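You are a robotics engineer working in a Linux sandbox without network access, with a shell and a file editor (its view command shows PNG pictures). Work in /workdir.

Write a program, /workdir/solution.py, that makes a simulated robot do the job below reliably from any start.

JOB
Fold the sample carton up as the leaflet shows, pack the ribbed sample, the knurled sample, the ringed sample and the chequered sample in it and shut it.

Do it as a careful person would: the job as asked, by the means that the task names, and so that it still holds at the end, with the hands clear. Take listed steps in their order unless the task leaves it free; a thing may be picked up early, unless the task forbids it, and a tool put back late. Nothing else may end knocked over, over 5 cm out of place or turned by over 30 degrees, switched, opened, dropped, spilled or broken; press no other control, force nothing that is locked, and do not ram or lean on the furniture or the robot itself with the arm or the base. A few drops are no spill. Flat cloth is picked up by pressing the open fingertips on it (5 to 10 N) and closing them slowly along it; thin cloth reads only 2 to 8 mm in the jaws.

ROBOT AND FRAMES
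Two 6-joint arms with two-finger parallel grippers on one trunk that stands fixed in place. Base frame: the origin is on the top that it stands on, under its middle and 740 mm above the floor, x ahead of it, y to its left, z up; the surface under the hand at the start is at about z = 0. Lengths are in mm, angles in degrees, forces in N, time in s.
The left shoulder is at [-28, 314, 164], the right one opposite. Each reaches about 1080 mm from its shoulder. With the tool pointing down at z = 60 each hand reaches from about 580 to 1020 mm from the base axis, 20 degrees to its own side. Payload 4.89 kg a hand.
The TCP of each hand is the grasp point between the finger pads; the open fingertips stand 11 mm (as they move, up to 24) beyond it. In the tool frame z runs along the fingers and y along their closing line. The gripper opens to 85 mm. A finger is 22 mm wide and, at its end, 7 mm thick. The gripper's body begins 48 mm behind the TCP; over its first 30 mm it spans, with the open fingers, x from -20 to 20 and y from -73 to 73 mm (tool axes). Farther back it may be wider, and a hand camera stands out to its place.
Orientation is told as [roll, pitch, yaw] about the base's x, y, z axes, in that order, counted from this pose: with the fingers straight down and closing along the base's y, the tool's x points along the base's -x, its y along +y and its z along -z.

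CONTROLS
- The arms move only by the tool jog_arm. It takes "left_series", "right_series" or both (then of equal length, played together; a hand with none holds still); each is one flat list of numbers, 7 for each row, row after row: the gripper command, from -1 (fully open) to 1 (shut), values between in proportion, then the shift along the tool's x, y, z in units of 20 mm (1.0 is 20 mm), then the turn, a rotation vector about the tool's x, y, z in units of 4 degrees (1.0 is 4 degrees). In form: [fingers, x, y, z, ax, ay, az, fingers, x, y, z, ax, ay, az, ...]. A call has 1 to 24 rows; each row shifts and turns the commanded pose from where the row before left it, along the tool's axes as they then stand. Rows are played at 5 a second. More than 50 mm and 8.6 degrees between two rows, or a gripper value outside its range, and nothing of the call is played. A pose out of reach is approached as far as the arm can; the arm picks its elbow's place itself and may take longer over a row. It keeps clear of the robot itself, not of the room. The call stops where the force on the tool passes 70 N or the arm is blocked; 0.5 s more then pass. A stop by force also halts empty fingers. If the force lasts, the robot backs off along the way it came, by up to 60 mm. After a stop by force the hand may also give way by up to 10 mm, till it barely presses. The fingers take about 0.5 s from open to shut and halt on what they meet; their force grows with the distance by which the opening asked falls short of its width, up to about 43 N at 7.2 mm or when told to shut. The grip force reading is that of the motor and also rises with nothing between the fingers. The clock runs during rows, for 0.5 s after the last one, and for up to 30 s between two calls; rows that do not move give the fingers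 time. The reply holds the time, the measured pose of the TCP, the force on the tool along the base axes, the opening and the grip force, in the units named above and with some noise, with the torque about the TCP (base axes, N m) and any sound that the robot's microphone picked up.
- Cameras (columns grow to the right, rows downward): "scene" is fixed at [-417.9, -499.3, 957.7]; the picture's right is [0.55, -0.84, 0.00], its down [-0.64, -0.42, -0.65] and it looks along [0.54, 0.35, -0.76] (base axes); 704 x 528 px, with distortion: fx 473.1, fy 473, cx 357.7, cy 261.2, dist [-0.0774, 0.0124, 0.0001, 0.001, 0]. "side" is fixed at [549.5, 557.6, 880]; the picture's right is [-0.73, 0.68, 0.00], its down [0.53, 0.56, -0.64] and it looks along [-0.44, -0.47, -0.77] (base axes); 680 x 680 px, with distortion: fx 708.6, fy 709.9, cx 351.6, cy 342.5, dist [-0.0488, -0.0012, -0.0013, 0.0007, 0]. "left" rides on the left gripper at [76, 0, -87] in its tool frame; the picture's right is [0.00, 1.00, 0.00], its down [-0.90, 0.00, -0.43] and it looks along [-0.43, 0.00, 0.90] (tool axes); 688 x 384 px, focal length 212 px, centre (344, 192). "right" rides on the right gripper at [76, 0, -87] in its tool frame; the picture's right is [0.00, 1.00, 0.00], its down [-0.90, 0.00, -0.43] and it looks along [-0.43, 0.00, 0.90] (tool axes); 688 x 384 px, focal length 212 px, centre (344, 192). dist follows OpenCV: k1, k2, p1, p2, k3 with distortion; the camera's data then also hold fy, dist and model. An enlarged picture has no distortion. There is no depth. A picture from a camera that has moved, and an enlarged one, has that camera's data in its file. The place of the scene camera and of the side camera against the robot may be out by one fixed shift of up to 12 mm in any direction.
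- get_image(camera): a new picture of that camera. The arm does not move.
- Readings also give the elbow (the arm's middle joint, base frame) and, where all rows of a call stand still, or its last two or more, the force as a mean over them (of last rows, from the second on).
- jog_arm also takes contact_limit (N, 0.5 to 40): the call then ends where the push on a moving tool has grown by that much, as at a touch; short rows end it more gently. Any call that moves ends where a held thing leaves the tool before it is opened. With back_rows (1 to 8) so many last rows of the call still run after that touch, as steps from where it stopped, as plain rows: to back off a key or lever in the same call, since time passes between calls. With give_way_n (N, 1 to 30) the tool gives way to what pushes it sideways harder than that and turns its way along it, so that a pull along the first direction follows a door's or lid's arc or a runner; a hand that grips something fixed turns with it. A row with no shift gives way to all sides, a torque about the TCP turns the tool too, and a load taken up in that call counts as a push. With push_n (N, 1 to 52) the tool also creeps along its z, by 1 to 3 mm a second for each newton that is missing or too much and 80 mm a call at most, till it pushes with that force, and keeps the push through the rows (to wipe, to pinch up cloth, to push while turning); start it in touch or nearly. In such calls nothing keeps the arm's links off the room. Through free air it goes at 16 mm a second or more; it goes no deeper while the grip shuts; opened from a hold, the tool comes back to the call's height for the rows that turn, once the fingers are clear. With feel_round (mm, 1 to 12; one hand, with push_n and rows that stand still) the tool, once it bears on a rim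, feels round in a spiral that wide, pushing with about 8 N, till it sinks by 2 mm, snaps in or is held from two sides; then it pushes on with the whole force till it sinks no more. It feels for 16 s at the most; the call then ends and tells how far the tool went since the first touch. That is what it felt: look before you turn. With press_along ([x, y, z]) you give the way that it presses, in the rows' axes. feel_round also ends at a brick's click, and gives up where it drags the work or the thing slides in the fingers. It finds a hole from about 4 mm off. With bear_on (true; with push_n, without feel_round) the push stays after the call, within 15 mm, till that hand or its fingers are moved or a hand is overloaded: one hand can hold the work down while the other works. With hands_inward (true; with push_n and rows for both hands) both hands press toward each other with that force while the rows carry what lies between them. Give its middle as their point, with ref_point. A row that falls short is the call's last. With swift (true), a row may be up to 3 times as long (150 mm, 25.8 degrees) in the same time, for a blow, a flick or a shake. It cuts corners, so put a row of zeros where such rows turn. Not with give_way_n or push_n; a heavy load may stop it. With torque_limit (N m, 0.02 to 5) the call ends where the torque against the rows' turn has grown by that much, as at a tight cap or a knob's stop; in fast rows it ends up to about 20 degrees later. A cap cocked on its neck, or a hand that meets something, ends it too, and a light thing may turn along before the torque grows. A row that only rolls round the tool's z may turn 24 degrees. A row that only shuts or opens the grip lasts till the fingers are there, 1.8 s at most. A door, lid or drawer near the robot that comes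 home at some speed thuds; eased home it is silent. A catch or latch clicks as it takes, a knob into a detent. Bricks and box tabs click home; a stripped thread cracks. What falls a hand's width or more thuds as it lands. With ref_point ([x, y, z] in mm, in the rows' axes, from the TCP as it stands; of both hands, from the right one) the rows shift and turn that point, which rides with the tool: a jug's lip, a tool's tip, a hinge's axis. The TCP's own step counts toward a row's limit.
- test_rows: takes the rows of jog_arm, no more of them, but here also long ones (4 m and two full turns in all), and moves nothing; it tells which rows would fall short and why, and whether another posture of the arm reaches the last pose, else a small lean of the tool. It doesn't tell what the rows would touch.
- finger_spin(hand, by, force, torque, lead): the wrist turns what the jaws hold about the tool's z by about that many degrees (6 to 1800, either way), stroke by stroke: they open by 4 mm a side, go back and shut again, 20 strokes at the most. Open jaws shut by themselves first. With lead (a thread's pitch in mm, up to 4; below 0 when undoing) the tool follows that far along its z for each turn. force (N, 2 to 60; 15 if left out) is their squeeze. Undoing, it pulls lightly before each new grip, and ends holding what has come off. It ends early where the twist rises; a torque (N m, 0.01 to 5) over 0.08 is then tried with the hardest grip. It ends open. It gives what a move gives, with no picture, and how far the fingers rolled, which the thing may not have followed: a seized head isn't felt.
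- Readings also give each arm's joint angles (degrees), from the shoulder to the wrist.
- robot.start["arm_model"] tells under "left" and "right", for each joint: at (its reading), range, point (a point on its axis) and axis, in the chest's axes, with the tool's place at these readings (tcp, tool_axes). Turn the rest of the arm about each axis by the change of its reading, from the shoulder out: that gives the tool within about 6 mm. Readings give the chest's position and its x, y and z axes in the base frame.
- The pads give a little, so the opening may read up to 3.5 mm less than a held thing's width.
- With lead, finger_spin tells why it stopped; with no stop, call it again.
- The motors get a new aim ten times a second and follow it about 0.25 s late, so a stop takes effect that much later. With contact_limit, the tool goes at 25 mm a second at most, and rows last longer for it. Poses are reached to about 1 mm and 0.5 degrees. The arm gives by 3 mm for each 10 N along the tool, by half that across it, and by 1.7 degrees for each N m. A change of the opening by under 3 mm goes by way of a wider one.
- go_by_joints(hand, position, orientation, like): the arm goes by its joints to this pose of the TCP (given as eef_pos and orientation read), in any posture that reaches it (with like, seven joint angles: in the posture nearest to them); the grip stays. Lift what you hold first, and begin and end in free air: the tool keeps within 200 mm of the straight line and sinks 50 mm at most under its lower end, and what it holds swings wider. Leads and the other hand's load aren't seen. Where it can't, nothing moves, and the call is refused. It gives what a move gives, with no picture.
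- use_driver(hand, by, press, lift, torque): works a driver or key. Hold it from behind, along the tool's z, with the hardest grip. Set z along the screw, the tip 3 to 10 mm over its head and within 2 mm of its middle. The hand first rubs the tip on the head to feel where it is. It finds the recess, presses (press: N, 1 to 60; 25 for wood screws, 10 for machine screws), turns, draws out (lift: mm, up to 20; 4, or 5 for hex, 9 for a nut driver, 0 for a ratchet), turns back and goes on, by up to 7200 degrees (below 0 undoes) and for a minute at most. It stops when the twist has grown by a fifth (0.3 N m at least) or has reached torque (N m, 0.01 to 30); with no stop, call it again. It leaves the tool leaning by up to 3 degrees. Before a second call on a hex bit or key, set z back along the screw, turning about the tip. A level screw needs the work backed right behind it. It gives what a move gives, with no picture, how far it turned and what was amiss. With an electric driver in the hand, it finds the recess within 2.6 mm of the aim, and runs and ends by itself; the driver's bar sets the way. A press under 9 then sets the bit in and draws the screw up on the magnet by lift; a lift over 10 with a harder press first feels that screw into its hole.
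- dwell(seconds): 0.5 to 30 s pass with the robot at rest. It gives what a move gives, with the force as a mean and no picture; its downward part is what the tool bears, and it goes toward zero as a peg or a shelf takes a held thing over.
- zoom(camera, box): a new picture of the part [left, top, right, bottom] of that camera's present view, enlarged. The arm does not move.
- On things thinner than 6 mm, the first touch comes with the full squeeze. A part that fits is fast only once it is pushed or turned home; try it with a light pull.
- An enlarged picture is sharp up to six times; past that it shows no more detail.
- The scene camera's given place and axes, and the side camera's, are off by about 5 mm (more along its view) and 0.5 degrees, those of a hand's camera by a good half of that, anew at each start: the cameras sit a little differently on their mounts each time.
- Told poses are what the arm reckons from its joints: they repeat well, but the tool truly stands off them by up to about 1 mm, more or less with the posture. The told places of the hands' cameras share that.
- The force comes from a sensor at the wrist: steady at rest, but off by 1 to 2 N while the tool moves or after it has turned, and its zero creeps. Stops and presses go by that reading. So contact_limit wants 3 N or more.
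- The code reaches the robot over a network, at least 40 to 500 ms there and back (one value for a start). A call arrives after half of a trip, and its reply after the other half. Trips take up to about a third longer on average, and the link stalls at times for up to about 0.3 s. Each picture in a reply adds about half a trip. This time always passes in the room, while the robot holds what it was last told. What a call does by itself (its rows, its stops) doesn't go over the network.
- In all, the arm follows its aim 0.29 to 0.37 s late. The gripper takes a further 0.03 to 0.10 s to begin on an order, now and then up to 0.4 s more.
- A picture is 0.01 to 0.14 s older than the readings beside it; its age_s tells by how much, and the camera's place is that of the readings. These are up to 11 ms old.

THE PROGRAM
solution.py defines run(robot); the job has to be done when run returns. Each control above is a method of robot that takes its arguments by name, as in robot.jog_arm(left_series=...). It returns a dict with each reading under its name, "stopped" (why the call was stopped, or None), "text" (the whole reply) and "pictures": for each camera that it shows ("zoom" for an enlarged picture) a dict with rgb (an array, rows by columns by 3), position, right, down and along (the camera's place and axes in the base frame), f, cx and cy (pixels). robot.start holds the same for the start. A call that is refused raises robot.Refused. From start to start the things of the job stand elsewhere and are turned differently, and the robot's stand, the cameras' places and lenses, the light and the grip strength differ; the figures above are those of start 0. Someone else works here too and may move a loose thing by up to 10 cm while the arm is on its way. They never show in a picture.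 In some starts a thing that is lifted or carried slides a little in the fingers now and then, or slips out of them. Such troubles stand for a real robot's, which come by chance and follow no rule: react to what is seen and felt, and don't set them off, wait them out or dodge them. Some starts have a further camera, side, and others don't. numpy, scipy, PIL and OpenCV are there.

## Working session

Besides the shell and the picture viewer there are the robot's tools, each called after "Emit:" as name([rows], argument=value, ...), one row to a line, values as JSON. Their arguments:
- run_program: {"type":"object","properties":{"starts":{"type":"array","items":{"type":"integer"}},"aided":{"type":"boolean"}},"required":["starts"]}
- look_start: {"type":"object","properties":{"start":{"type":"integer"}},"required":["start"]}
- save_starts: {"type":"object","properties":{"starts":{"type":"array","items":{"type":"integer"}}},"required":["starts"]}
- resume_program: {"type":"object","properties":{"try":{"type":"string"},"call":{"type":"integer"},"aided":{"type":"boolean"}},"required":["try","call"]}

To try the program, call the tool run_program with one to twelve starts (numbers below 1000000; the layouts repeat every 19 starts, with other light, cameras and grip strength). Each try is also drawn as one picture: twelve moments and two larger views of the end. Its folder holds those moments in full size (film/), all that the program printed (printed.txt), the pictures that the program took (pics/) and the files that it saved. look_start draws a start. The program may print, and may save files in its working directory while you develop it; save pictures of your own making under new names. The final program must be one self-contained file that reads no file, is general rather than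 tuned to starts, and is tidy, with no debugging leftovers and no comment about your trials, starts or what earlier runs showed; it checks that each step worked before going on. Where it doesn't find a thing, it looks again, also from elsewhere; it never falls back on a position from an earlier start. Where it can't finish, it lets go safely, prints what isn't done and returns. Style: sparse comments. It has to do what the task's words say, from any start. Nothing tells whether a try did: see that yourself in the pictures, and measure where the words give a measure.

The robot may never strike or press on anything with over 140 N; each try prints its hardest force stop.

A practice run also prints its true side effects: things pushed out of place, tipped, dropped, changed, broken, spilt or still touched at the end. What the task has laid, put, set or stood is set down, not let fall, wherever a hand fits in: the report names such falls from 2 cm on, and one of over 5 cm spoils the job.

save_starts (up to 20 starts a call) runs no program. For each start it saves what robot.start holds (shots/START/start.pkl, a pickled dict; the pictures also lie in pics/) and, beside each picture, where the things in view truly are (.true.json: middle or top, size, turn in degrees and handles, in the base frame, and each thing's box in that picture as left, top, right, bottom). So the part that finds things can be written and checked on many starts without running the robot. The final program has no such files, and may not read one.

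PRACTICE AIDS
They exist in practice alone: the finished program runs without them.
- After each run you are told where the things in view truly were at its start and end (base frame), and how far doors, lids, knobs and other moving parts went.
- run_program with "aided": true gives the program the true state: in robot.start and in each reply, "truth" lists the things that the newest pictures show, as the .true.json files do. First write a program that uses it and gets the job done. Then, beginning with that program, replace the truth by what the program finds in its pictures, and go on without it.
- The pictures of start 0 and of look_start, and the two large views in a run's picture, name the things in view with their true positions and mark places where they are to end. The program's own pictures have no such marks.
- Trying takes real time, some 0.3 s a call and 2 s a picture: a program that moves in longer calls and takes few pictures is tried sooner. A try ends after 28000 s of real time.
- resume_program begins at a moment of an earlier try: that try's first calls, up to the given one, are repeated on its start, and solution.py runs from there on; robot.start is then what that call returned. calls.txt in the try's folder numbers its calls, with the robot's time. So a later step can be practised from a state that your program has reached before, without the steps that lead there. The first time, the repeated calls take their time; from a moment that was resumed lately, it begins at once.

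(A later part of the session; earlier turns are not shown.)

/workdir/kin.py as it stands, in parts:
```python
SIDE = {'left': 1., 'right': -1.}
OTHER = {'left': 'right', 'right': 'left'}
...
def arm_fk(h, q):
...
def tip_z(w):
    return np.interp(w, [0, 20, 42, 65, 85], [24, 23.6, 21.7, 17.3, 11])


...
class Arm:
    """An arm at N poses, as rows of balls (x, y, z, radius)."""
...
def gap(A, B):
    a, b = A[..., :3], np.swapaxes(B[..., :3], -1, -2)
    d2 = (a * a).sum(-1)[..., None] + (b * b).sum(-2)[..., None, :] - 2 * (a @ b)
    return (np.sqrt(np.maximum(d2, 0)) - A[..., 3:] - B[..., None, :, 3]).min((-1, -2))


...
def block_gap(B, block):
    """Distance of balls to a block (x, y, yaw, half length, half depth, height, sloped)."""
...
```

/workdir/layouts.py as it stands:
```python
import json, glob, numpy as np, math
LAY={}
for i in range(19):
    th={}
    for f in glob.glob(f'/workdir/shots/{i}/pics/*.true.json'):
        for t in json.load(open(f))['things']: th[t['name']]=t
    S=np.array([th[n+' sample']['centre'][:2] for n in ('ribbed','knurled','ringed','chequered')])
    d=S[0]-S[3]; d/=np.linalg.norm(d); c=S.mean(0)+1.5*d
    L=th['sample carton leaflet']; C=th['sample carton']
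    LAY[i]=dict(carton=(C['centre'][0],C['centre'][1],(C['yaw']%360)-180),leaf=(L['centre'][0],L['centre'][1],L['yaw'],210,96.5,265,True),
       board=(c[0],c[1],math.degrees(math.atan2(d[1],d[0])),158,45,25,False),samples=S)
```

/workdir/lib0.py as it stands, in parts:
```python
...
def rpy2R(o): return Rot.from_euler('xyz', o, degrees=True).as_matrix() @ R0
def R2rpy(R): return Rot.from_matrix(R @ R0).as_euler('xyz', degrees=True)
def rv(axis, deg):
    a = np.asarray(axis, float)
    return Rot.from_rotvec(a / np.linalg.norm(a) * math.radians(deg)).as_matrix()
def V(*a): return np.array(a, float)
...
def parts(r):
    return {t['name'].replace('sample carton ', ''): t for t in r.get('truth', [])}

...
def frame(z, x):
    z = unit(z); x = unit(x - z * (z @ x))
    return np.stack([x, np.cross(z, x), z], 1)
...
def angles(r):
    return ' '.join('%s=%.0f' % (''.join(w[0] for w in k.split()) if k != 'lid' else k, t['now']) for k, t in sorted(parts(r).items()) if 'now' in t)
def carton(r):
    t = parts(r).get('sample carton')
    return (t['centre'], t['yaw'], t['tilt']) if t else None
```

```bash
cd /workdir; sed -n '/^def run/,$p' runs/009_start6/solution.py; echo -------; sed -n '/^def run/,$p' runs/010_start6/solution.py; cat runs/010_start6/calls.txt | cut -c1-150 | head -40; python3 - <<'EOF'
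import pickle
s=pickle.load(open('/workdir/shots/6/start.pkl','rb'))
print([j['range'] for j in s['arm_model']['left']['joints']] if 'joints' in s['arm_model']['left'] else s['arm_model']['left'])
EOF
```

```text
def run(robot):
    b=Bot(robot)
    b.go('right',n=8,push_n=25,bear_on=True); b.st('right','hold'); b.sync('right')
    out=V(-math.cos(.017),-math.sin(.017),0); H=V(172,164,1.5)+out*81.5
    def pose(a,s,dl,th):
        c,sn=cs(a); d=out*c+Z*sn; nrm=out*sn-Z*c
        R=lean(out,th,out)
        if a+th<90: corner=H+d*(50-dl)+nrm*1.5*min(1,a/20)+R[:,2]*s
        else: corner=H+d*(50-s)+nrm*1.5
        return corner+R[:,0]*11-R[:,2]*24,R,1
    p,R,_=pose(0,1.3,-8,0)
    b.go('left',p+Z*12,R); b.go('left',p,R,step=4); b.st('left','low'); b.st('right')
    b.go('left',pose(0,1.3,4,0)[0],step=2,contact_limit=4); b.st('left','edge'); b.st('right'); print('expected',pose(0,1.3,0,0)[0])
    def P(a): return pose(a,np.interp(a,[35,60],[1.3,12]),np.interp(a,[20,40],[2.0,0]),min(30,max(0,a-5)*.8))
    def seg(a0,a1,st=5):
        n=max(1,int(abs(a1-a0)/st))
        b.play({'left':[P(a) for a in np.linspace(a0,a1,n+1)]+[P(a1)]*2})
        L=b.last; print(a1,'F',L['left_wrist_force'],'Fr',L['right_wrist_force'],carton(L),angles(L))
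    seg(0,0); seg(0,10,3)
    if parts(b.last)['right side']['now']<4: return
    seg(10,25); seg(25,45); seg(45,65); seg(65,90)
    r=b.shot('right','a0'); print(angles(r))
    def back():
        p,R=b.p['left'],b.R['left']
        b.go('left',V(35,164,50)); print('free',b.last['left_wrist_force'],angles(b.last))
        b.go('left',p,R,step=15)
    back(); seg(90,115); back(); seg(115,135)
    b.go('left',V(35,164,50)); r=b.shot('left','a2'); print('free',angles(r))
    robot.dwell(seconds=10); r=b.shot('left','tmp'); print('10s',angles(r))
-------
def run(robot):
    b=Bot(robot); b.g['left']=1
    out=V(-math.cos(.017),-math.sin(.017),0); H=V(172,164,1.5)+out*81.5
    def pose(a,s,dl,th):
        c,sn=cs(a); d=out*c+Z*sn; nrm=out*sn-Z*c
        R=lean(out,th,out)
        corner=H+d*(50-s)+nrm*1.5
        return corner+R[:,0]*11-R[:,2]*24,R,1
    def P(a): return pose(a,12,0,min(30,max(0,180-a)))
    def seg(a0,a1,st=10):
        n=max(1,int(abs(a1-a0)/st))
        b.play({'left':[P(a) for a in np.linspace(a0,a1,n+1)]+[P(a1)]*2})
        L=b.last; print(a1,'F',L['left_wrist_force'],carton(L),angles(L).split('rs=')[-1])
    def back(a):
        b.play({'left':[P(x) for x in np.linspace(a,60,10)]+[P(60)]*2}); print('   free',b.last['left_wrist_force'],angles(b.last).split('rs=')[-1])
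    seg(65,133); back(133)
    seg(65,133); robot.dwell(seconds=8); back(133)
    seg(65,155); back(155)
    seg(65,168); seg(168,176,4); back(176)
    seg(65,176)
    b.go('left',b.p['left']+out*14,n=2)
    b.go('left',n=8,push_n=30); b.st('left'); print(angles(b.last)); b.sync('left')
    b.shot('right','a0')
    back(176)
    b.shot('right','a1')
1 2.0 s jog_arm
2 4.2 s jog_arm
3 6.4 s jog_arm
4 7.9 s jog_arm
5 9.7 s jog_arm
6 10.8 s jog_arm
7 11.0 s get_image
8 12.9 s jog_arm
9 15.1 s jog_arm
10 18.3 s jog_arm
11 21.5 s jog_arm
12 22.9 s jog_arm
13 24.3 s jog_arm
14 25.8 s jog_arm
15 27.6 s jog_arm
16 30.1 s jog_arm
17 31.7 s jog_arm
18 33.3 s jog_arm
19 35.2 s jog_arm
20 36.8 s jog_arm
21 38.9 s jog_arm
22 40.9 s jog_arm
23 43.1 s jog_arm
24 45.4 s jog_arm
25 47.8 s jog_arm
26 48.0 s get_image
27 49.2 s jog_arm
28 50.6 s jog_arm
29 53.1 s jog_arm
30 54.3 s jog_arm
31 55.9 s jog_arm
32 58.1 s jog_arm
33 59.4 s jog_arm
34 62.0 s jog_arm
35 65.2 s jog_arm
36 67.9 s jog_arm
37 76.5 s dwell
38 79.8 s jog_arm
39 83.0 s jog_arm
40 86.2 s jog_arm
{'at': [26.18, 18.73, 0.0, 80.41, 99.14, 89.98, 26.17], 'range': [[-170.0, 170.0], [-95.0, 112.0], [0.0, 0.0], [2.0, 164.0], [-66.0, 273.0], [-170.0, 170.0], [-175.0, 175.0]], 'point': [[60.0, 420.0, 0.0], [-0.9, 296.2, 0.0], [-0.9, 296.2, 0.0], [179.4, 353.5, 402.5], [526.7, 182.7, 340.2], [470.7, 68.8, 340.2], [560.4, 24.6, 240.2]], 'axis': [[0.0, 0.0, -1.0], [0.4412, 0.8974, 0.0], [0.0, 0.0, 0.0], [0.4412, 0.8974, 0.0], [-0.4412, -0.8974, 0.0], [0.8974, -0.4412, 0.0], [0.0002, 0.0003, 1.0]], 'slides': [False, False, False, False, False, False, False], 'tcp': [560.4, 24.6, 98.2], 'tool_axes': [[-1.0, 0.0002, 0.0002], [0.0002, 1.0, -0.0003], [-0.0002, -0.0003, -1.0]]}
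```

```bash
cd /workdir && cat > core.py <<'EOF'


def cs(a):
    return math.cos(math.radians(a)), math.sin(math.radians(a))


def level(a):
    return V(*cs(a), 0)


def tool(cam, toward=X, tilt=0.):
    """Fingers down with the camera on the side cam, then the wrist leant toward a level direction."""
    return rv(np.cross(Z, toward), tilt) @ frame(-Z, cam)


def tip_corner(R, way, w=0.):
    """From the middle of the fingertips to their corner that leads along way."""
    return sum(R[:, i] * half * np.clip(200 * (R[:, i] @ way), -1, 1) for i, half in ((0, 11), (1, 6.5 + w / 2)))


class Path:
    """Fingertip places, tool axes and openings."""

    def __init__(self, steps):
        self.tip, self.R, self.w = (np.array(x, float) for x in zip(*steps))

    def __len__(self):
        return len(self.w)

    def __iter__(self):
        return zip(self.tip, self.R, self.w)

    def __getitem__(self, i):
        return Path([(self.tip[k], self.R[k], self.w[k]) for k in np.atleast_1d(np.arange(len(self))[i])])

    def __add__(self, other):
        return Path([*self, *other])

    def shifted(self, d):
        return Path(zip(self.tip + d, self.R, self.w))

    def placed(self, at):
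        T = rv(Z, at[2])
        return Path(zip(self.tip @ T.T + V(at[0], at[1], 0), T @ self.R, self.w))

    @property
    def tcp(self):
        return self.tip - self.R[:, :, 2] * tip_z(self.w)[:, None]

    def arm(self, h):
        return Arm(h, self.tcp, self.R, self.w)

    def dense(self, step=45., turn=8.):
        out = [next(iter(self))]
        for (p, R, w), (q, Q, v) in zip(self, list(self)[1:]):
            r = Rot.from_matrix(R.T @ Q).as_rotvec()
            far = np.linalg.norm(q - Q[:, 2] * tip_z(v) - p + R[:, 2] * tip_z(w))
            n = max(1, math.ceil(far / step), math.ceil(np.degrees(np.linalg.norm(r)) / turn))
            out += [(p + (q - p) * k / n, R @ Rot.from_rotvec(r * k / n).as_matrix(), w + (v - w) * k / n)
                    for k in range(1, n + 1)]
        return Path(out)


def pose(tip, R, w=0.):
    return Path([(tip, R, w)])


class Hands:
    def __init__(self, robot):
        self.robot, self.last = robot, robot.start
        self.at = {}
        for h in SIDE:
            self.at[h] = self.read(h, self.last[h + '_grip_width'])

    def read(self, h, w=None):
        w = self.at[h].w[0] if w is None else w
        R = rpy2R(self.last[h + '_orientation'])
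        return pose(V(*self.last[h + '_eef_pos']) + R[:, 2] * tip_z(w), R, w)

    def force(self, h):
        return V(*self.last[h + '_wrist_force'])

    def rows(self, path):
        P, R, out = path.tcp, path.R, []
        for k in range(1, len(path)):
            out += [np.clip(1 - 2 * path.w[k] / 85, -1, 1), *(R[k - 1].T @ (P[k] - P[k - 1]) / 20),
                    *(Rot.from_matrix(R[k - 1].T @ R[k]).as_rotvec(degrees=True) / 4)]
        return [float(x) for x in out]

    def play(self, paths, step=45., **options):
        """Runs the paths; False if the robot stopped on the way."""
        paths = {h: (self.at[h] + p).dense(step) for h, p in paths.items()}
        n = max(map(len, paths.values()))
        paths = {h: p[np.minimum(np.arange(n), len(p) - 1)] for h, p in paths.items()}
        for i in range(0, n - 1, 24):
            self.last = self.robot.jog_arm(**{h + '_series': self.rows(p[i:i + 25]) for h, p in paths.items()}, **options)
            for h, p in paths.items():
                self.at[h] = p[min(n - 1, i + 24)]
                if self.last['stopped'] or 'push_n' in options:
                    self.at[h] = self.read(h)
            if self.last['stopped']:
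                if 'contact_limit' not in options: print('STOP', self.last['stopped'][:150])
                return False
        return True

    def move(self, h, path, **options):
        return self.play({h: path}, **options)

    def still(self, h, n=2, **options):
        return self.move(h, self.at[h][[0] * n], **options)

    def down(self, h):
        return [float(x) for x in self.at[h].R[0].T @ -Z]
EOF
cat > ops.py <<'EOF'


def fold_path(hinge, out, depth, top, cam, tilt):
    """A shut finger lifts a flat panel by its edge and pushes it over to the angle top."""
    R = tool(out * cam, np.cross(Z, out), tilt)
    back = -tip_corner(R, -out - Z)
    reach, steps = depth - 12, []
    for a in [0, 3, 6, 10, 15, 20, 26, 33, 40, 50, 60, 75, 90, *np.linspace(90, top, 8)[1:]]:
        c, s = cs(a)
        d, n = out * c + Z * s, out * s - Z * c
        if a < 90:
            p = hinge + d * (depth - np.interp(a, [20, 40], [1.4, 0])) + n * min(1.5, a / 13)
            p[2] = min(p[2] - 1.1, reach + 1.5)
        else:
            p = hinge + d * reach + n * 1.5
        steps.append((p + back, R, 0.))
    return Path(steps)


def ear_path(s, t, cam, tilt):
    """One finger sweeps an ear round, then both pinch it against its side."""
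    R = tool(Y * cam, Y, tilt)
    steps = [(103, 122, 0), (85, 122, 0), (66, 116, 30), (50, 104, 55), (42, 88, 70), (42, 62, 78), (42, 58, 78)]
    steps = [(V(s * (u + w / 2), t * v, 24), R, w) for u, v, w in steps]
    return Path(steps + [(V(s * 80, t * 58, 24), R, w) for w in (50, 25, 0, 0, 0)])


def wall_path(u, cam, tilt):
    """A finger lifts the front flap and rolls it over the ears; the two fingers then close on the wall."""
    R = tool(X * cam, X, tilt)
    low = -tip_corner(R, -Z)[2]
    edge = 47.2 if abs(u) < 12 else 50.2
    steps = []
    for b in (0, 4, 8, 14, 20, 28, 36, 45, 55, 65, 78, 90, 105, 120, 135, 150, 165, 180, 195, 210):
        f = np.interp(b, [0, 90, 135], [0, 36, 90])
        way = lambda a: Y * cs(a)[0] + Z * cs(a)[1]
        r = np.interp(b, [0, 55, 90, 180, 210], [edge - 1.2, edge - 1.2, 36, 34, 30])
        p = V(u, 86.5, 1.5) + way(f) * 51.5 + way((f + b) / 2) * 7.5 + way(b) * r + way(b - 90) * min(1.5, 1.1 + b / 50)
        w = np.interp(b, [120, 180], [0, 50])
        steps.append((p + Y * (6.5 + w / 2) + Z * low, R, w))
    steps += [(V(u, 83, z + low), R, w) for z, w in ((24, 46), (14, 44), (12, 30), (12, 18), (12, 6), (12, 6), (12, 6))]
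    return Path(steps)
EOF
cat > chk.py <<'EOF'
exec(open('lib0.py').read()+open('kin.py').read()+open('core.py').read()+open('ops.py').read())
from layouts import LAY
L=LAY[6]; at=(185,160,-1)
def room(A): return np.min([A.room(),block_gap(A.all,L['leaf']),block_gap(A.all,L['board'])],0).min()
def best(W,cands,holds,n=4):
    H=OTHER[W]; out=[]
    HA=[(k,p.placed(at).arm(H)) for k,p in holds]; HA=[(k,a,room(a)) for k,a in HA]; HA=[x for x in HA if x[2]>0]
    for k,p in cands:
        A=p[::3].placed(at).arm(W); r=room(A)
        if r<0: continue
        for kh,B,rh in HA: out.append((round(min(r,rh,gap(A.all,B.all).min())),k,kh))
    out.sort(key=lambda x:-x[0]); return out[:n]
holds=lambda spots,tw: [((s,c,t),pose(V(*s,3),tool(level(c),tw,t))) for s in spots for c in (0,90,180,270) for t in (0,15,30)]
for s in (1,-1):
    print('side',s,'W right',best('right',[((v,c,t),fold_path(V(81.5*s,v,1.5),X*s,50,143,c,t*s)) for v in (-55,) for c in (1,-1) for t in (-30,-15,0)],holds([(0,55)],Y)))
    print('side',s,'W left',best('left',[((v,c,t),fold_path(V(81.5*s,v,1.5),X*s,50,143,c,t*s)) for v in (0,30,55) for c in (1,-1) for t in (-15,0,15)],holds([(0,-45)],-Y)))
    print('ear f',s,best('left',[((c,t),ear_path(s,1,c,t)) for c in (1,-1) for t in (-30,-15,0,15)],holds([(0,-45),(0,-170)],-Y)))
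    print('ear b left',s,best('left',[((c,t),ear_path(s,-1,c,t)) for c in (1,-1) for t in (-30,-15,0,15)],holds([(0,-200),(0,-260)],-Y)))
    print('ear b',s,best('right',[((c,t),ear_path(s,-1,c,t)) for c in (1,-1) for t in (-30,-15,0,15)],holds([(0,55)],Y)))
print('wall',best('left',[((u,c,t),wall_path(u,c,t)) for u in (0,42) for c in (1,-1) for t in (0,15,30,40)],holds([(0,-45)],-Y)))
EOF
python3 chk.py
```

```text
side 1 W right []
side 1 W left [(15, (0, -1, 0), ((0, -45), 0, 30)), (15, (0, -1, 0), ((0, -45), 270, 30)), (15, (0, -1, 15), ((0, -45), 0, 30)), (15, (0, -1, 15), ((0, -45), 90, 30))]
ear f 1 [(38, (1, -15), ((0, -45), 0, 30)), (38, (1, -15), ((0, -45), 90, 30)), (38, (1, -15), ((0, -45), 270, 30)), (36, (1, -15), ((0, -170), 0, 30))]
ear b left 1 [(46, (1, 0), ((0, -260), 270, 0)), (45, (1, 15), ((0, -200), 0, 15)), (45, (1, 15), ((0, -200), 270, 15)), (45, (1, 15), ((0, -260), 90, 0))]
ear b 1 []
side -1 W right []
side -1 W left [(34, (30, 1, -15), ((0, -45), 0, 30)), (31, (30, -1, -15), ((0, -45), 0, 30)), (30, (30, 1, -15), ((0, -45), 270, 30)), (30, (30, -1, -15), ((0, -45), 270, 30))]
ear f -1 [(33, (-1, -30), ((0, -170), 0, 15)), (33, (-1, -30), ((0, -170), 0, 30)), (33, (-1, -30), ((0, -170), 90, 30)), (33, (-1, -30), ((0, -170), 270, 30))]
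ear b left -1 []
ear b -1 []
wall [(32, (42, -1, 30), ((0, -45), 0, 0)), (32, (42, -1, 30), ((0, -45), 0, 15)), (32, (42, -1, 30), ((0, -45), 0, 30)), (32, (42, -1, 30), ((0, -45), 90, 15))]
```

```bash
cd /workdir && cat > act.py <<'EOF'


class Cell(Hands):
    blocks = []
    floor = 0.

    def room(self, h, path, other=True):
        A = path.arm(h)
        r = [A.room()] + [block_gap(A.all, b) for b in self.blocks]
        if other:
            r.append(gap(A.all, self.at[OTHER[h]].arm(OTHER[h]).all))
        return np.min(r, 0)

    def route(self, h, goal, high):
        a, b = self.at[h], goal[0]
        a1, b1 = (p.shifted(Z * max(0, high - p.tip[0, 2])) for p in (a, b))
        q = (a1 + b1).arm(h).q
        n = 2 + int(abs(q[1] - q[0]).max() / 7)
        P, R = arm_fk(h, np.linspace(q[0], q[1], n))
        w = np.linspace(a.w[0], b.w[0], n)
        tip = P + R[:, :, 2] * tip_z(w)[:, None]
        tip[:, 2] = np.maximum(tip[:, 2], high)
        return (a + a1 + Path(zip(tip, R, w))[1:] + b).dense()[1:]

    def travel(self, h, goal, high=80):
        path = self.route(h, goal, high)
        r = self.room(h, path)
        if r.min() < 3: print('ROOM', h, r.round())
        if r.min() < -15: raise SystemExit
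        return self.move(h, path)

    def hold(self, h, p, force=25):
        self.travel(h, p.shifted(Z * .5))
        self.still(h, 8, push_n=force, bear_on=True, press_along=self.down(h))

    def rise(self, h, z=80):
        for _ in range(2):
            if self.move(h, self.at[h].shifted(Z * max(0, z - self.at[h].tip[0, 2]))): break

    def lift(self, h, path, out, limit=4):
        """Feels the table and the edge, then runs the path from there."""
        start = path[0].shifted(out * 9)
        self.travel(h, start.shifted(Z * 4))
        self.move(h, start.shifted(Z * -1.6) [[0, 0]])
        dz = self.read(h).tip[0, 2] - start.tip[0, 2] + .4
        f = self.force(h)
        path = path.shifted(Z * dz)
        self.move(h, path[0].shifted(out * 9))
        hit = not self.move(h, path[0].shifted(out * -6), step=1.5, contact_limit=limit)
        d = (self.read(h).tip[0] - path.tip[0]) @ out - 1.4
        print('lift dz %.1f' % dz, f, hit, 'd %.1f' % d, self.force(h))
        return path.shifted(out * d)
EOF
cat > e.py <<'EOF'
def pl(r):
    c,yaw,_=carton(r); return (c[0],c[1],yaw%360-180)
def show(b,h,tag): print(tag,'t',b.last['time_s'],'F',b.force(h),'w',b.last[h+'_grip_width'],carton(b.last),angles(b.last),b.last.get('sound',''))
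def shot(robot,cam,name,box=None):
    r = robot.zoom(camera=cam, box=box) if box else robot.get_image(camera=cam)
    cv2.imwrite(name + '.png', r['pictures']['zoom' if box else cam]['rgb'][:, :, ::-1]); return r
def run(robot):
    b=Cell(robot); b.blocks=[(453,102,-86,210,96.5,265,True),(310,-293,160,158,45,25,False)]
    at=pl(robot.start)
    b.travel('left',pose(V(330,330,300),tool(-X)),300)
    b.travel('right',pose(V(210,-100,300),tool(X)),300)
    b.hold('right',pose(V(0,-45,3),tool(X,-Y,25)).placed(at),15)
    b.move('right',b.at['right'].shifted(V(-30,-4,0)),step=10,push_n=15,press_along=b.down('right'))
    b.still('right',8,push_n=25,bear_on=True,press_along=b.down('right')); show(b,'right','drag')
    at=pl(b.last); T=rv(Z,at[2])
    for s,args in ((-1,(1,-15)),(1,(-1,0))):
        p=fold_path(V(81.5*s,30,1.5),X*s,50,143,*args).placed(at)
        p=b.lift('left',p,T@X*s)
        b.move('left',p[:7]); show(b,'left','side a')
        b.move('left',p[7:]+p[[-1]*4]); show(b,'left','side b')
        b.move('left',p[[-3,-5,-8,-9,-10]]); show(b,'left','side c')
    for s,args in ((1,(1,-15)),(-1,(-1,-25))):
        p=ear_path(s,1,*args).placed(at)
        b.travel('left',p[0])
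        b.move('left',p[:4]); show(b,'left','ear a')
        b.move('left',p[4:7]); show(b,'left','ear b'); shot(robot,'left','ear%d_b'%s)
        b.move('left',p[7:]); show(b,'left','ear c'); shot(robot,'left','ear%d_c'%s)
        b.move('left',p[[8,7,6]]); b.rise('left'); show(b,'left','ear d'); shot(robot,'left','ear%d_d'%s)
EOF
cat lib0.py kin.py core.py ops.py act.py e.py > solution.py
cat > dry.py <<'EOF'
import sys,pickle,numpy as np,json,glob
import solution as S
from scipy.spatial.transform import Rotation as Rot
class Fake:
    class Refused(Exception): pass
    def __init__(s,i):
        s.start=pickle.load(open(f'shots/{i}/start.pkl','rb')); s.r=dict(s.start); th={}
        for f in glob.glob(f'shots/{i}/pics/*.true.json'):
            for t in json.load(open(f))['things']: th[t['name']]=t
        s.start['truth']=s.r['truth']=list(th.values()); s.r['stopped']=None
    def jog_arm(s,**k):
        r=dict(s.r); r['stopped']=None
        for h in ('left','right'):
            a=k.get(h+'_series')
            if not a: continue
            p=np.array(r[h+'_eef_pos']); R=S.rpy2R(r[h+'_orientation']); a=np.reshape(a,(-1,7))
            for x in a:
                assert np.linalg.norm(x[1:4])<2.5 and np.linalg.norm(x[4:])<2.15
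                p=p+R@x[1:4]*20; R=R@Rot.from_rotvec(x[4:]*4,degrees=True).as_matrix()
            r[h+'_eef_pos']=list(p); r[h+'_orientation']=list(S.R2rpy(R)); r[h+'_grip_width']=round((1-x[0])*42.5,1)
        r['time_s']=round(r['time_s']+.2*len(a)+.8,1); s.r=r; return r
    def get_image(s,camera): return s.start
    def zoom(s,camera,box): return dict(s.start,pictures={'zoom':s.start['pictures'][camera]})
    def dwell(s,seconds): return s.r
import os; f=Fake(int(sys.argv[1])); os.chdir('tmp'); S.run(f)
EOF
python3 dry.py 6 | cut -c1-200 | grep -E "ROOM|Error|ear d|line"
```

```text
Traceback (most recent call last):
  File "/workdir/dry.py", line 25, in <module>
    import os; f=Fake(int(sys.argv[1])); os.chdir('tmp'); S.run(f)
                                                          ~~~~~^^^
  File "/workdir/solution.py", line 413, in run
    b.travel('left',pose(V(330,330,300),tool(-X)),300)
    ~~~~~~~~^^^^^^^^^^^^^^^^^^^^^^^^^^^^^^^^^^^^^^^^^^
  File "/workdir/solution.py", line 381, in travel
    return self.move(h, path)
           ~~~~~~~~~^^^^^^^^^
  File "/workdir/solution.py", line 303, in move
    return self.play({h: path}, **options)
           ~~~~~~~~~^^^^^^^^^^^^^^^^^^^^^^
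  File "/workdir/solution.py", line 292, in play
    self.last = self.robot.jog_arm(**{h + '_series': self.rows(p[i:i + 25]) for h, p in paths.items()}, **options)
                ~~~~~~~~~~~~~~~~~~^^^^^^^^^^^^^^^^^^^^^^^^^^^^^^^^^^^^^^^^^^^^^^^^^^^^^^^^^^^^^^^^^^^^^^^^^^^^^^^^
  File "/workdir/dry.py", line 21, in jog_arm
    r['time_s']=round(r['time_s']+.2*len(a)+.8,1); s.r=r; return r
                                     ~~~^^^
TypeError: object of type 'NoneType' has no len()
```

```bash
cd /workdir && sed -i "s/+.2\*len(a)+.8/+.2*max(len(k.get(h+'_series',[])) for h in ('left','right'))\/7+.8/" dry.py && python3 dry.py 6 | cut -c1-200 | grep -E "ROOM|Error|ear d|line"
```

```text
ROOM left [ 79.  80.  81.  82.  83.  84.  85.  66.  48.  30.  14.  -2. -16. -28. -35. -45. -71.]
```

```bash
cd /workdir && sed -i 's/((-1,(1,-15)),(1,(-1,0)))/((-1,(1,15)),(1,(-1,0)))/; s/V(81.5\*s,30,1.5)/V(81.5*s,20,1.5)/' e.py && cat lib0.py kin.py core.py ops.py act.py e.py > solution.py && python3 dry.py 6 | cut -c1-200 | grep -E "ROOM|Error|ear d|line"
```

```text
ROOM left [ 38.  16.  -6.  12.  23.  25.  37.  54.  50.  30.   8. -14.]
ear d t 67.4 F [0. 0. 0.] w 78.0 ([210.0, 164.0, 2.0], 179.0, 0) bw=-0 lbe=0 lfe=-0 llw=0 ls=-0 lid=0 
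ear d t 82.8 F [0. 0. 0.] w 78.0 ([210.0, 164.0, 2.0], 179.0, 0) bw=-0 lbe=0 lfe=-0 llw=0 ls=-0 lid=0 
```

```bash
cd /workdir && python3 - <<'EOF'
s=open('dry.py').read()
s=s.replace("            r[h+'_eef_pos']=list(p)","""            if 'push_n' in k:
                for t in r['truth']:
                    if t['name']=='sample carton': t['centre']=[round(v,1) for v in np.array(t['centre'])+(p-r[h+'_eef_pos'])*[1,1,0]]
            r[h+'_eef_pos']=list(p)""")
open('dry.py','w').write(s)
EOF
python3 dry.py 6 | cut -c1-200 | grep -E "ROOM|Error|ear d|line"
```

```text
ROOM left [ 54.  26.   9. -10.   3.  21.  39.  54.  32.  10.]
ear d t 67.2 F [0. 0. 0.] w 78.0 ([np.float64(180.0), np.float64(160.0), np.float64(2.0)], 179.0, 0) bw=-0 lbe=0 lfe=-0 llw=0 ls=-0 lid=0 
ear d t 82.8 F [0. 0. 0.] w 78.0 ([np.float64(180.0), np.float64(160.0), np.float64(2.0)], 179.0, 0) bw=-0 lbe=0 lfe=-0 llw=0 ls=-0 lid=0 
```

```bash
cd /workdir && python3 - <<'EOF'
s=open('act.py').read()
s=s.replace("def route(self, h, goal, high):","def route(self, h, goal, high, swerve):")
s=s.replace("""        tip[:, 2] = np.maximum(tip[:, 2], high)
""","""        tip += np.sin(np.linspace(0, np.pi, n))[:, None] * swerve
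        tip[:, 2] = np.maximum(tip[:, 2], high)
""")
s=s.replace("n = 2 + int(abs(q[1] - q[0]).max() / 7)","n = 2 + int(abs(q[1] - q[0]).max() / 7) + 3 * swerve.any()")
s=s.replace("""        path = self.route(h, goal, high)
        r = self.room(h, path)
""","""        best = None
        for swerve in [0 * Z] + [level(a) * d + Z * z for d, z in ((40, 0), (90, 0), (90, 120)) for a in range(0, 360, 45)]:
            path = self.route(h, goal, high, swerve)
            r = self.room(h, path)
            if best is None or r.min() > best[1].min():
                best = path, r
            if r.min() >= min(15, r[0] - 3, r[-1] - 3):
                break
        path, r = best
""")
open('act.py','w').write(s)
EOF
cat lib0.py kin.py core.py ops.py act.py e.py > solution.py; python3 dry.py 6 | cut -c1-200 | grep -E "ROOM|Error|ear d|line"
```

```text
ear d t 67.8 F [0. 0. 0.] w 78.0 ([np.float64(180.0), np.float64(160.0), np.float64(2.0)], 179.0, 0) bw=-0 lbe=0 lfe=-0 llw=0 ls=-0 lid=0 
ear d t 83.4 F [0. 0. 0.] w 78.0 ([np.float64(180.0), np.float64(160.0), np.float64(2.0)], 179.0, 0) bw=-0 lbe=0 lfe=-0 llw=0 ls=-0 lid=0 
```

Emit:
run_program(starts=[6], aided=true)

```text
start 6: the program ran to its end; ended at 86 s after 40 calls; force stops 0; side effects: parcel is still touched; picture: runs/013_start6/film.png
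truly, at the start (base frame, mm): sample carton middle [210.0, 164.0, 2.0], turned 179.0 degrees; ribbed sample middle [204.0, -254.0, 16.0], turned -108.0 degrees; sample carton inside top [210.0, 162.0, 3.0], turned 179.0 degrees; knurled sample middle [275.0, -280.0, 16.0], turned -113.0 degrees; ringed sample middle [347.0, -307.0, 16.0], turned -109.0 degrees; chequered sample middle [418.0, -334.0, 16.0], turned -112.0 degrees; sample carton leaflet middle [453.0, 102.0, 133.0], turned -86.0 degrees; sample carton left back ear middle [315.0, 51.0, 2.0], turned to 0.0 degrees (shut 90.0, open 0.0); sample carton left lid wing middle [303.0, -60.0, 2.0], turned to 0.0 degrees (shut 90.0, open 0.0); sample carton left side middle [317.0, 162.0, 2.0], turned to -0.0 degrees (shut 90.0, open 0.0); sample carton left front ear middle [319.0, 275.0, 2.0], turned to -0.0 degrees (shut 90.0, open 0.0); sample carton back wall middle [208.0, 52.0, 2.0], turned to -0.0 degrees (shut 90.0, open 0.0); sample carton lid middle [206.0, -55.0, 2.0], turned to 0.0 degrees (shut 90.0, open 0.0)
truly, at the end (base frame, mm): sample carton middle [184.0, 162.0, 2.0], turned 180.0 degrees; ribbed sample middle [204.0, -254.0, 16.0], turned -108.0 degrees; sample carton inside top [184.0, 161.0, 3.0], turned 180.0 degrees; knurled sample middle [275.0, -280.0, 16.0], turned -113.0 degrees; ringed sample middle [347.0, -307.0, 16.0], turned -109.0 degrees; chequered sample middle [418.0, -334.0, 16.0], turned -112.0 degrees; sample carton back wall middle [183.0, 50.0, 2.0], turned to 0.2 degrees (shut 90.0, open 0.0); sample carton right side middle [77.0, 163.0, 2.0], turned to 0.1 degrees (shut 90.0, open 0.0); sample carton right front ear middle [77.0, 275.0, 2.0], turned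 to 0.3 degrees (shut 90.0, open 0.0); sample carton right back ear middle [76.0, 51.0, 2.0], turned to 0.5 degrees (shut 90.0, open 0.0); sample carton left back ear middle [290.0, 50.0, 2.0], turned to 0.2 degrees (shut 90.0, open 0.0); sample carton left side middle [291.0, 162.0, 2.0], turned to 0.4 degrees (shut 90.0, open 0.0); sample carton front wall middle [184.0, 275.0, 2.0], turned to 0.3 degrees (shut 90.0, open 0.0); sample carton wall top middle [184.0, 304.0, 2.0], turned to -0.1 degrees (shut 90.0, open 0.0); sample carton lid middle [183.0, -57.0, 2.0], turned to -0.2 degrees (shut 90.0, open 0.0); sample carton inner wall middle [184.0, 332.0, 2.0], turned to -0.0 degrees (shut 90.0, open 0.0)
truly, parts that move: sample carton left back ear turns from 90 (shut) to 0 (open) degrees: 0 at the start, 0 to 0.2 on the way, 0.2 at the end; sample carton left lid wing turns from 90 (shut) to 0 (open) degrees: 0 at the start, 0 to 0 on the way, 0 at the end; sample carton left side turns from 90 (shut) to 0 (open) degrees: -0 at the start, -0 to 0.8 on the way, 0.4 at the end; sample carton left front ear turns from 90 (shut) to 0 (open) degrees: -0 at the start, -0 to 0.4 on the way, 0.4 at the end; sample carton back wall turns from 90 (shut) to 0 (open) degrees: -0 at the start, -0 to 0.2 on the way, 0.2 at the end; sample carton lid turns from 90 (shut) to 0 (open) degrees: 0 at the start, -0.2 to 0 on the way, -0.2 at the end; sample carton inner wall turns from 90 (shut) to 0 (open) degrees: -0 at the start, -0 to -0 on the way, -0 at the end; sample carton wall top turns from 90 (shut) to 0 (open) degrees: -0 at the start, -0.1 to -0 on the way, -0.1 at the end
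drag t 22.3 F [ 5.7 -4.4 24.6] w 0.0 ([185.0, 162.0, 2.0], 180.0, 0) bw=0 fw=0 lbe=0 llw=0 ls=0 lid=-0 rbe=0 rlw=0 rs=0 wt=-0 
lift dz -0.8 [-0.4  0.7  2.4] True d 1.1 [-1.  -0.1 -0.5]
side a t 32.8 F [-0.3 -0.3 -0.7] w 0.0 ([185.0, 162.0, 2.0], 180.0, 0) bw=0 fw=0 lbe=0 ls=0 lid=-0 rbe=0 rfe=0 rlw=0 rs=0 wt=-0 
side b t 37.0 F [ 0.2  0.  -0.1] w 0.0 ([185.0, 162.0, 2.0], 180.0, 0) bw=0 fw=0 iw=-0 lbe=0 ls=0 lid=-0 rbe=0 rfe=0 rs=0 wt=-0 
side c t 38.9 F [ 0.8 -0.4 -0.9] w 0.0 ([185.0, 162.0, 2.0], 180.0, 0) bw=0 fw=0 lbe=0 ls=0 lid=-0 rbe=0 rfe=0 rlw=0 rs=0 wt=-0 
lift dz -0.1 [-1.   0.2  3.8] True d 0.3 [ 0.4  0.1 -0.6]
side a t 49.0 F [ 0.2 -0.1 -0.6] w 0.0 ([184.0, 162.0, 2.0], 180.0, 0) bw=0 fw=0 lbe=0 lfe=0 ls=0 lid=-0 rbe=0 rs=0 wt=-0 
side b t 53.3 F [ 0.4  0.  -0.5] w 0.0 ([184.0, 162.0, 2.0], 180.0, 0) bw=0 fw=0 iw=-0 lbe=0 lfe=0 ls=0 lid=-0 rbe=0 rs=0 wt=-0 
side c t 55.1 F [ 0.1  0.2 -0.5] w 0.0 ([184.0, 162.0, 2.0], 180.0, 0) bw=0 fw=0 lbe=0 lfe=0 ls=0 lid=-0 rbe=0 rs=0 wt=-0 
ear a t 61.0 F [ 0.  -1.9 -0.5] w 55.2 ([184.0, 162.0, 2.0], 180.0, 0) bw=0 fw=0 iw=-0 lbe=0 lfe=0 ls=0 lid=-0 rbe=0 rs=0 wt=-0 
ear b t 62.4 F [ 0.1 -2.  -0.6] w 78.0 ([184.0, 162.0, 2.0], 180.0, 0) bw=0 fw=0 iw=-0 lbe=0 lfe=0 ls=0 lid=-0 rbe=0 rs=0 wt=-0 
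ear c t 65.1 F [ 0.5 -2.2 -1. ] w 0.0 ([184.0, 162.0, 2.0], 180.0, 0) bw=0 fw=0 iw=-0 lbe=0 lfe=0 ls=0 lid=-0 rbe=0 rs=0 wt=-0 
ear d t 68.3 F [ 0.2 -2.3 -1.5] w 78.4 ([184.0, 162.0, 2.0], 180.0, 0) bw=0 fw=0 iw=-0 lbe=0 lfe=0 ls=0 lid=-0 rbe=0 rs=0 wt=-0 
ear a t 78.6 F [ 0.2  2.6 -0.5] w 55.2 ([184.0, 162.0, 2.0], 180.0, 0) bw=0 fw=0 iw=-0 lbe=0 ls=0 lid=-0 rbe=0 rfe=0 rs=0 wt=-0 
ear b t 80.0 F [ 0.7  2.8 -0.5] w 78.0 ([184.0, 162.0, 2.0], 180.0, 0) bw=0 fw=0 iw=-0 lbe=0 ls=0 lid=-0 rbe=0 rfe=0 rs=0 wt=-0 
ear c t 82.7 F [ 0.5  2.3 -0.8] w 0.0 ([184.0, 162.0, 2.0], 180.0, 0) bw=0 fw=0 iw=-0 lbe=0 ls=0 lid=-0 rbe=0 rfe=0 rs=0 wt=-0 
ear d t 85.8 F [ 0.5  2.2 -0.7] w 78.4 ([184.0, 162.0, 2.0], 180.0, 0) bw=0 fw=0 iw=-0 lbe=0 ls=0 lid=-0 rbe=0 rfe=0 rs=0 wt=-0
```

```bash
cd /workdir && python3 - <<'EOF'
s=open('act.py').read()
i=s.index("    def lift(")
s=s[:i]+'''    def lift(self, h, path, out, push=8.):
        """Feels the table and the edge, bears on the edge and gives the path from there."""
        start = path[0].shifted(out * 8)
        self.travel(h, start.shifted(Z * 4))
        self.move(h, start.shifted(Z * -1.8)[[0, 0]])
        dz = self.read(h).tip[0, 2] - start.tip[0, 2] + .4
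        f = self.force(h)
        path = path.shifted(Z * dz)
        self.move(h, path[0].shifted(out * 8))
        idle = self.force(h) @ out
        hit = not self.move(h, path[0].shifted(out * -6), step=2, contact_limit=3)
        print('lift dz %.1f' % dz, f, hit, 'd %.1f' % ((self.read(h).tip[0] - path.tip[0]) @ out))
        felt = 0.
        for _ in range(4):
            self.move(h, self.at[h].shifted(out * (felt - push) / 4)[[0, 0]])
            felt = self.force(h) @ out - idle
            print('  felt %.1f cmd %.1f is %.1f' % (felt, (self.at[h].tip[0] - path.tip[0]) @ out, (self.read(h).tip[0] - path.tip[0]) @ out), self.force(h))
            if felt > .75 * push:
                break
        over = felt / 4
        d = (self.at[h].tip[0] - path.tip[0]) @ out + over
        fade = np.interp(path.tip[:, 2] - path.tip[0, 2], [17, 32], [over, 0])
        return path.shifted(out * (d - fade)[:, None])
'''
open('act.py','w').write(s)
s=open('ops.py').read()
s=s.replace("d * (depth - np.interp(a, [20, 40], [1.4, 0]))","d * depth").replace("edge - 1.2, edge - 1.2","edge, edge")
open('ops.py','w').write(s)
s=open('e.py').read()
i=s.index("    at=pl(robot.start)"); j=s.index("    at=pl(b.last); T")
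s=s[:i]+s[j:]
s=s.replace("        b.move('left',p[7:]+","        if parts(b.last)[('left' if s>0 else 'right')+' side']['now']<5: return\n        b.move('left',p[7:]+")
open('e.py','w').write(s)
EOF
cat lib0.py kin.py core.py ops.py act.py e.py > solution.py; head -12 runs/013_start6/calls.txt
```

```text
1 4.2 s jog_arm
2 9.8 s jog_arm
3 12.2 s jog_arm
4 15.9 s jog_arm
5 18.3 s jog_arm
6 19.9 s jog_arm
7 22.3 s jog_arm
8 26.1 s jog_arm
9 27.4 s jog_arm
10 28.4 s jog_arm
11 30.5 s jog_arm
12 32.8 s jog_arm
```

Emit:
resume_program(try="013_start6", call=7, aided=true)

```text
start 6: the program ran to its end; ended at 37 s after 9 calls; force stops 0; side effects: parcel is still touched; picture: runs/014_start6/film.png
truly, at the start (base frame, mm): sample carton middle [210.0, 164.0, 2.0], turned 179.0 degrees; ribbed sample middle [204.0, -254.0, 16.0], turned -108.0 degrees; sample carton inside top [210.0, 162.0, 3.0], turned 179.0 degrees; knurled sample middle [275.0, -280.0, 16.0], turned -113.0 degrees; ringed sample middle [347.0, -307.0, 16.0], turned -109.0 degrees; chequered sample middle [418.0, -334.0, 16.0], turned -112.0 degrees; sample carton leaflet middle [453.0, 102.0, 133.0], turned -86.0 degrees; sample carton left back ear middle [315.0, 51.0, 2.0], turned to 0.0 degrees (shut 90.0, open 0.0); sample carton left lid wing middle [303.0, -60.0, 2.0], turned to 0.0 degrees (shut 90.0, open 0.0); sample carton left side middle [317.0, 162.0, 2.0], turned to -0.0 degrees (shut 90.0, open 0.0); sample carton left front ear middle [319.0, 275.0, 2.0], turned to -0.0 degrees (shut 90.0, open 0.0); sample carton back wall middle [208.0, 52.0, 2.0], turned to -0.0 degrees (shut 90.0, open 0.0); sample carton lid middle [206.0, -55.0, 2.0],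 turned to 0.0 degrees (shut 90.0, open 0.0)
truly, at the end (base frame, mm): sample carton middle [185.0, 162.0, 2.0], turned 180.0 degrees; ribbed sample middle [204.0, -254.0, 16.0], turned -108.0 degrees; sample carton inside top [185.0, 160.0, 3.0], turned 180.0 degrees; knurled sample middle [275.0, -280.0, 16.0], turned -113.0 degrees; ringed sample middle [347.0, -307.0, 16.0], turned -109.0 degrees; chequered sample middle [418.0, -334.0, 16.0], turned -112.0 degrees; sample carton right side middle [78.0, 163.0, 2.0], turned to 0.4 degrees (shut 90.0, open 0.0); sample carton back wall middle [184.0, 50.0, 2.0], turned to 0.1 degrees (shut 90.0, open 0.0); sample carton right front ear middle [78.0, 275.0, 2.0], turned to 0.4 degrees (shut 90.0, open 0.0); sample carton right back ear middle [77.0, 51.0, 2.0], turned to 0.5 degrees (shut 90.0, open 0.0); sample carton left back ear middle [291.0, 50.0, 2.0], turned to 0.2 degrees (shut 90.0, open 0.0); sample carton left side middle [292.0, 161.0, 2.0], turned to 0.3 degrees (shut 90.0, open 0.0); sample carton lid middle [184.0, -57.0, 2.0], turned to -0.1 degrees (shut 90.0, open 0.0); sample carton front wall middle [185.0, 274.0, 2.0], turned to 0.3 degrees (shut 90.0, open 0.0); sample carton wall top middle [186.0, 303.0, 2.0], turned to -0.1 degrees (shut 90.0, open 0.0); sample carton right lid wing middle [87.0, -60.0, 2.0], turned to 0.0 degrees (shut 90.0, open 0.0)
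truly, parts that move: sample carton left back ear turns from 90 (shut) to 0 (open) degrees: 0 at the start, 0 to 0.2 on the way, 0.2 at the end; sample carton left lid wing turns from 90 (shut) to 0 (open) degrees: 0 at the start, 0 to 0 on the way, 0 at the end; sample carton left side turns from 90 (shut) to 0 (open) degrees: -0 at the start, -0 to 0.3 on the way, 0.3 at the end; sample carton left front ear turns from 90 (shut) to 0 (open) degrees: -0 at the start, -0 to -0 on the way, -0 at the end; sample carton back wall turns from 90 (shut) to 0 (open) degrees: -0 at the start, -0 to 0.1 on the way, 0.1 at the end; sample carton lid turns from 90 (shut) to 0 (open) degrees: 0 at the start, -0.1 to 0 on the way, -0.1 at the end; sample carton inner wall turns from 90 (shut) to 0 (open) degrees: -0 at the start, -0 to -0 on the way, -0 at the end; sample carton wall top turns from 90 (shut) to 0 (open) degrees: -0 at the start, -0.1 to -0 on the way, -0.1 at the end
lift dz -1.0 [-0.6  1.5  7.8] True d 6.3
  felt 3.9 cmd 4.3 is 6.0 [-2.6  1.5  3.9]
  felt 3.9 cmd 3.3 is 4.8 [-2.6  1.1  4. ]
  felt 4.3 cmd 2.3 is 4.1 [-3.  -0.8  3.7]
  felt 4.0 cmd 1.3 is 2.1 [-2.7  0.3  3.8]
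side a t 37.0 F [-0.4 -0.5 -1. ] w 0.0 ([185.0, 162.0, 2.0], 180.0, 0) bw=0 fw=0 lbe=0 ls=0 lid=-0 rbe=0 rfe=0 rlw=0 rs=0 wt=-0
```

```bash
cd /workdir && python3 - <<'EOF'
s=open('act.py').read()
s=s.replace("""        return self.move(h, path)

    def hold""","""        self.move(h, path + path[-1])
        self.at[h] = self.read(h)

    def hold""")
s=s.replace("""        self.move(h, start.shifted(Z * -1.8)[[0, 0]])
        dz = self.read(h).tip[0, 2] - start.tip[0, 2] + .4
        f = self.force(h)
""","""        idle, dz = self.force(h), 0.
        for _ in range(4):
            dz -= 1.8
            self.move(h, start.shifted(Z * dz)[[0, 0]])
            f = (self.force(h) - idle)[2]
            if f > 2:
                break
        print('table', dz, f, self.read(h).tip[0] - start.tip[0])
        dz += f / 3.5 + .4
""")
s=s.replace("""        idle = self.force(h) @ out
""","""        f = self.force(h) - idle
        idle = idle @ out
""")
open('act.py','w').write(s)
EOF
cat lib0.py kin.py core.py ops.py act.py e.py > solution.py
```

```text
(no output)
```

Emit:
resume_program(try="013_start6", call=7, aided=true)

```text
start 6: the program ran to its end; ended at 34 s after 6 calls; force stops 0; side effects: parcel is still touched; picture: runs/015_start6/film.png
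truly, at the start (base frame, mm): sample carton middle [210.0, 164.0, 2.0], turned 179.0 degrees; ribbed sample middle [204.0, -254.0, 16.0], turned -108.0 degrees; sample carton inside top [210.0, 162.0, 3.0], turned 179.0 degrees; knurled sample middle [275.0, -280.0, 16.0], turned -113.0 degrees; ringed sample middle [347.0, -307.0, 16.0], turned -109.0 degrees; chequered sample middle [418.0, -334.0, 16.0], turned -112.0 degrees; sample carton leaflet middle [453.0, 102.0, 133.0], turned -86.0 degrees; sample carton left back ear middle [315.0, 51.0, 2.0], turned to 0.0 degrees (shut 90.0, open 0.0); sample carton left lid wing middle [303.0, -60.0, 2.0], turned to 0.0 degrees (shut 90.0, open 0.0); sample carton left side middle [317.0, 162.0, 2.0], turned to -0.0 degrees (shut 90.0, open 0.0); sample carton left front ear middle [319.0, 275.0, 2.0], turned to -0.0 degrees (shut 90.0, open 0.0); sample carton back wall middle [208.0, 52.0, 2.0], turned to -0.0 degrees (shut 90.0, open 0.0); sample carton lid middle [206.0, -55.0, 2.0], turned to 0.0 degrees (shut 90.0, open 0.0)
truly, at the end (base frame, mm): sample carton middle [185.0, 162.0, 2.0], turned 179.0 degrees; ribbed sample middle [204.0, -254.0, 16.0], turned -108.0 degrees; sample carton inside top [185.0, 160.0, 3.0], turned 179.0 degrees; knurled sample middle [275.0, -280.0, 16.0], turned -113.0 degrees; ringed sample middle [347.0, -307.0, 16.0], turned -109.0 degrees; chequered sample middle [418.0, -334.0, 16.0], turned -112.0 degrees; sample carton right side middle [78.0, 163.0, 2.0], turned to 0.1 degrees (shut 90.0, open 0.0); sample carton back wall middle [184.0, 50.0, 2.0], turned to 0.2 degrees (shut 90.0, open 0.0); sample carton right front ear middle [79.0, 276.0, 2.0], turned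 to 0.4 degrees (shut 90.0, open 0.0); sample carton right back ear middle [77.0, 51.0, 2.0], turned to 0.5 degrees (shut 90.0, open 0.0); sample carton left back ear middle [291.0, 49.0, 2.0], turned to 0.2 degrees (shut 90.0, open 0.0); sample carton left side middle [292.0, 161.0, 2.0], turned to 0.3 degrees (shut 90.0, open 0.0); sample carton lid middle [183.0, -57.0, 2.0], turned to -0.1 degrees (shut 90.0, open 0.0); sample carton front wall middle [186.0, 274.0, 2.0], turned to 0.3 degrees (shut 90.0, open 0.0); sample carton wall top middle [186.0, 303.0, 2.0], turned to -0.1 degrees (shut 90.0, open 0.0); sample carton right lid wing middle [86.0, -60.0, 2.0], turned to 0.0 degrees (shut 90.0, open 0.0)
truly, parts that move: sample carton left back ear turns from 90 (shut) to 0 (open) degrees: 0 at the start, 0 to 0.2 on the way, 0.2 at the end; sample carton left lid wing turns from 90 (shut) to 0 (open) degrees: 0 at the start, 0 to 0 on the way, 0 at the end; sample carton left side turns from 90 (shut) to 0 (open) degrees: -0 at the start, -0 to 0.3 on the way, 0.3 at the end; sample carton left front ear turns from 90 (shut) to 0 (open) degrees: -0 at the start, -0 to -0 on the way, -0 at the end; sample carton back wall turns from 90 (shut) to 0 (open) degrees: -0 at the start, -0 to 0.2 on the way, 0.2 at the end; sample carton lid turns from 90 (shut) to 0 (open) degrees: 0 at the start, -0.1 to 0 on the way, -0.1 at the end; sample carton right back ear turns from 90 (shut) to 0 (open) degrees: 0.5 at the start, 0.5 to 0.5 on the way, 0.5 at the end; sample carton right side turns from 90 (shut) to 0 (open) degrees: 0.4 at the start, 0.1 to 0.4 on the way, 0.1 at the end
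table -1.8 5.0 [ 0.8 -0.3 -1.4]
lift dz 0.0 [ 0.4  0.6 -0.1] True d 1.1
  felt 7.9 cmd -0.9 is 1.0 [-8.1 -0.6  0.6]
side a t 33.9 F [-0.5 -0.2 -0.8] w 0.0 ([185.0, 162.0, 2.0], 179.0, 0) bw=0 fw=0 lbe=0 llw=0 ls=0 lid=-0 rbe=0 rfe=0 rs=0 wt=-0
```

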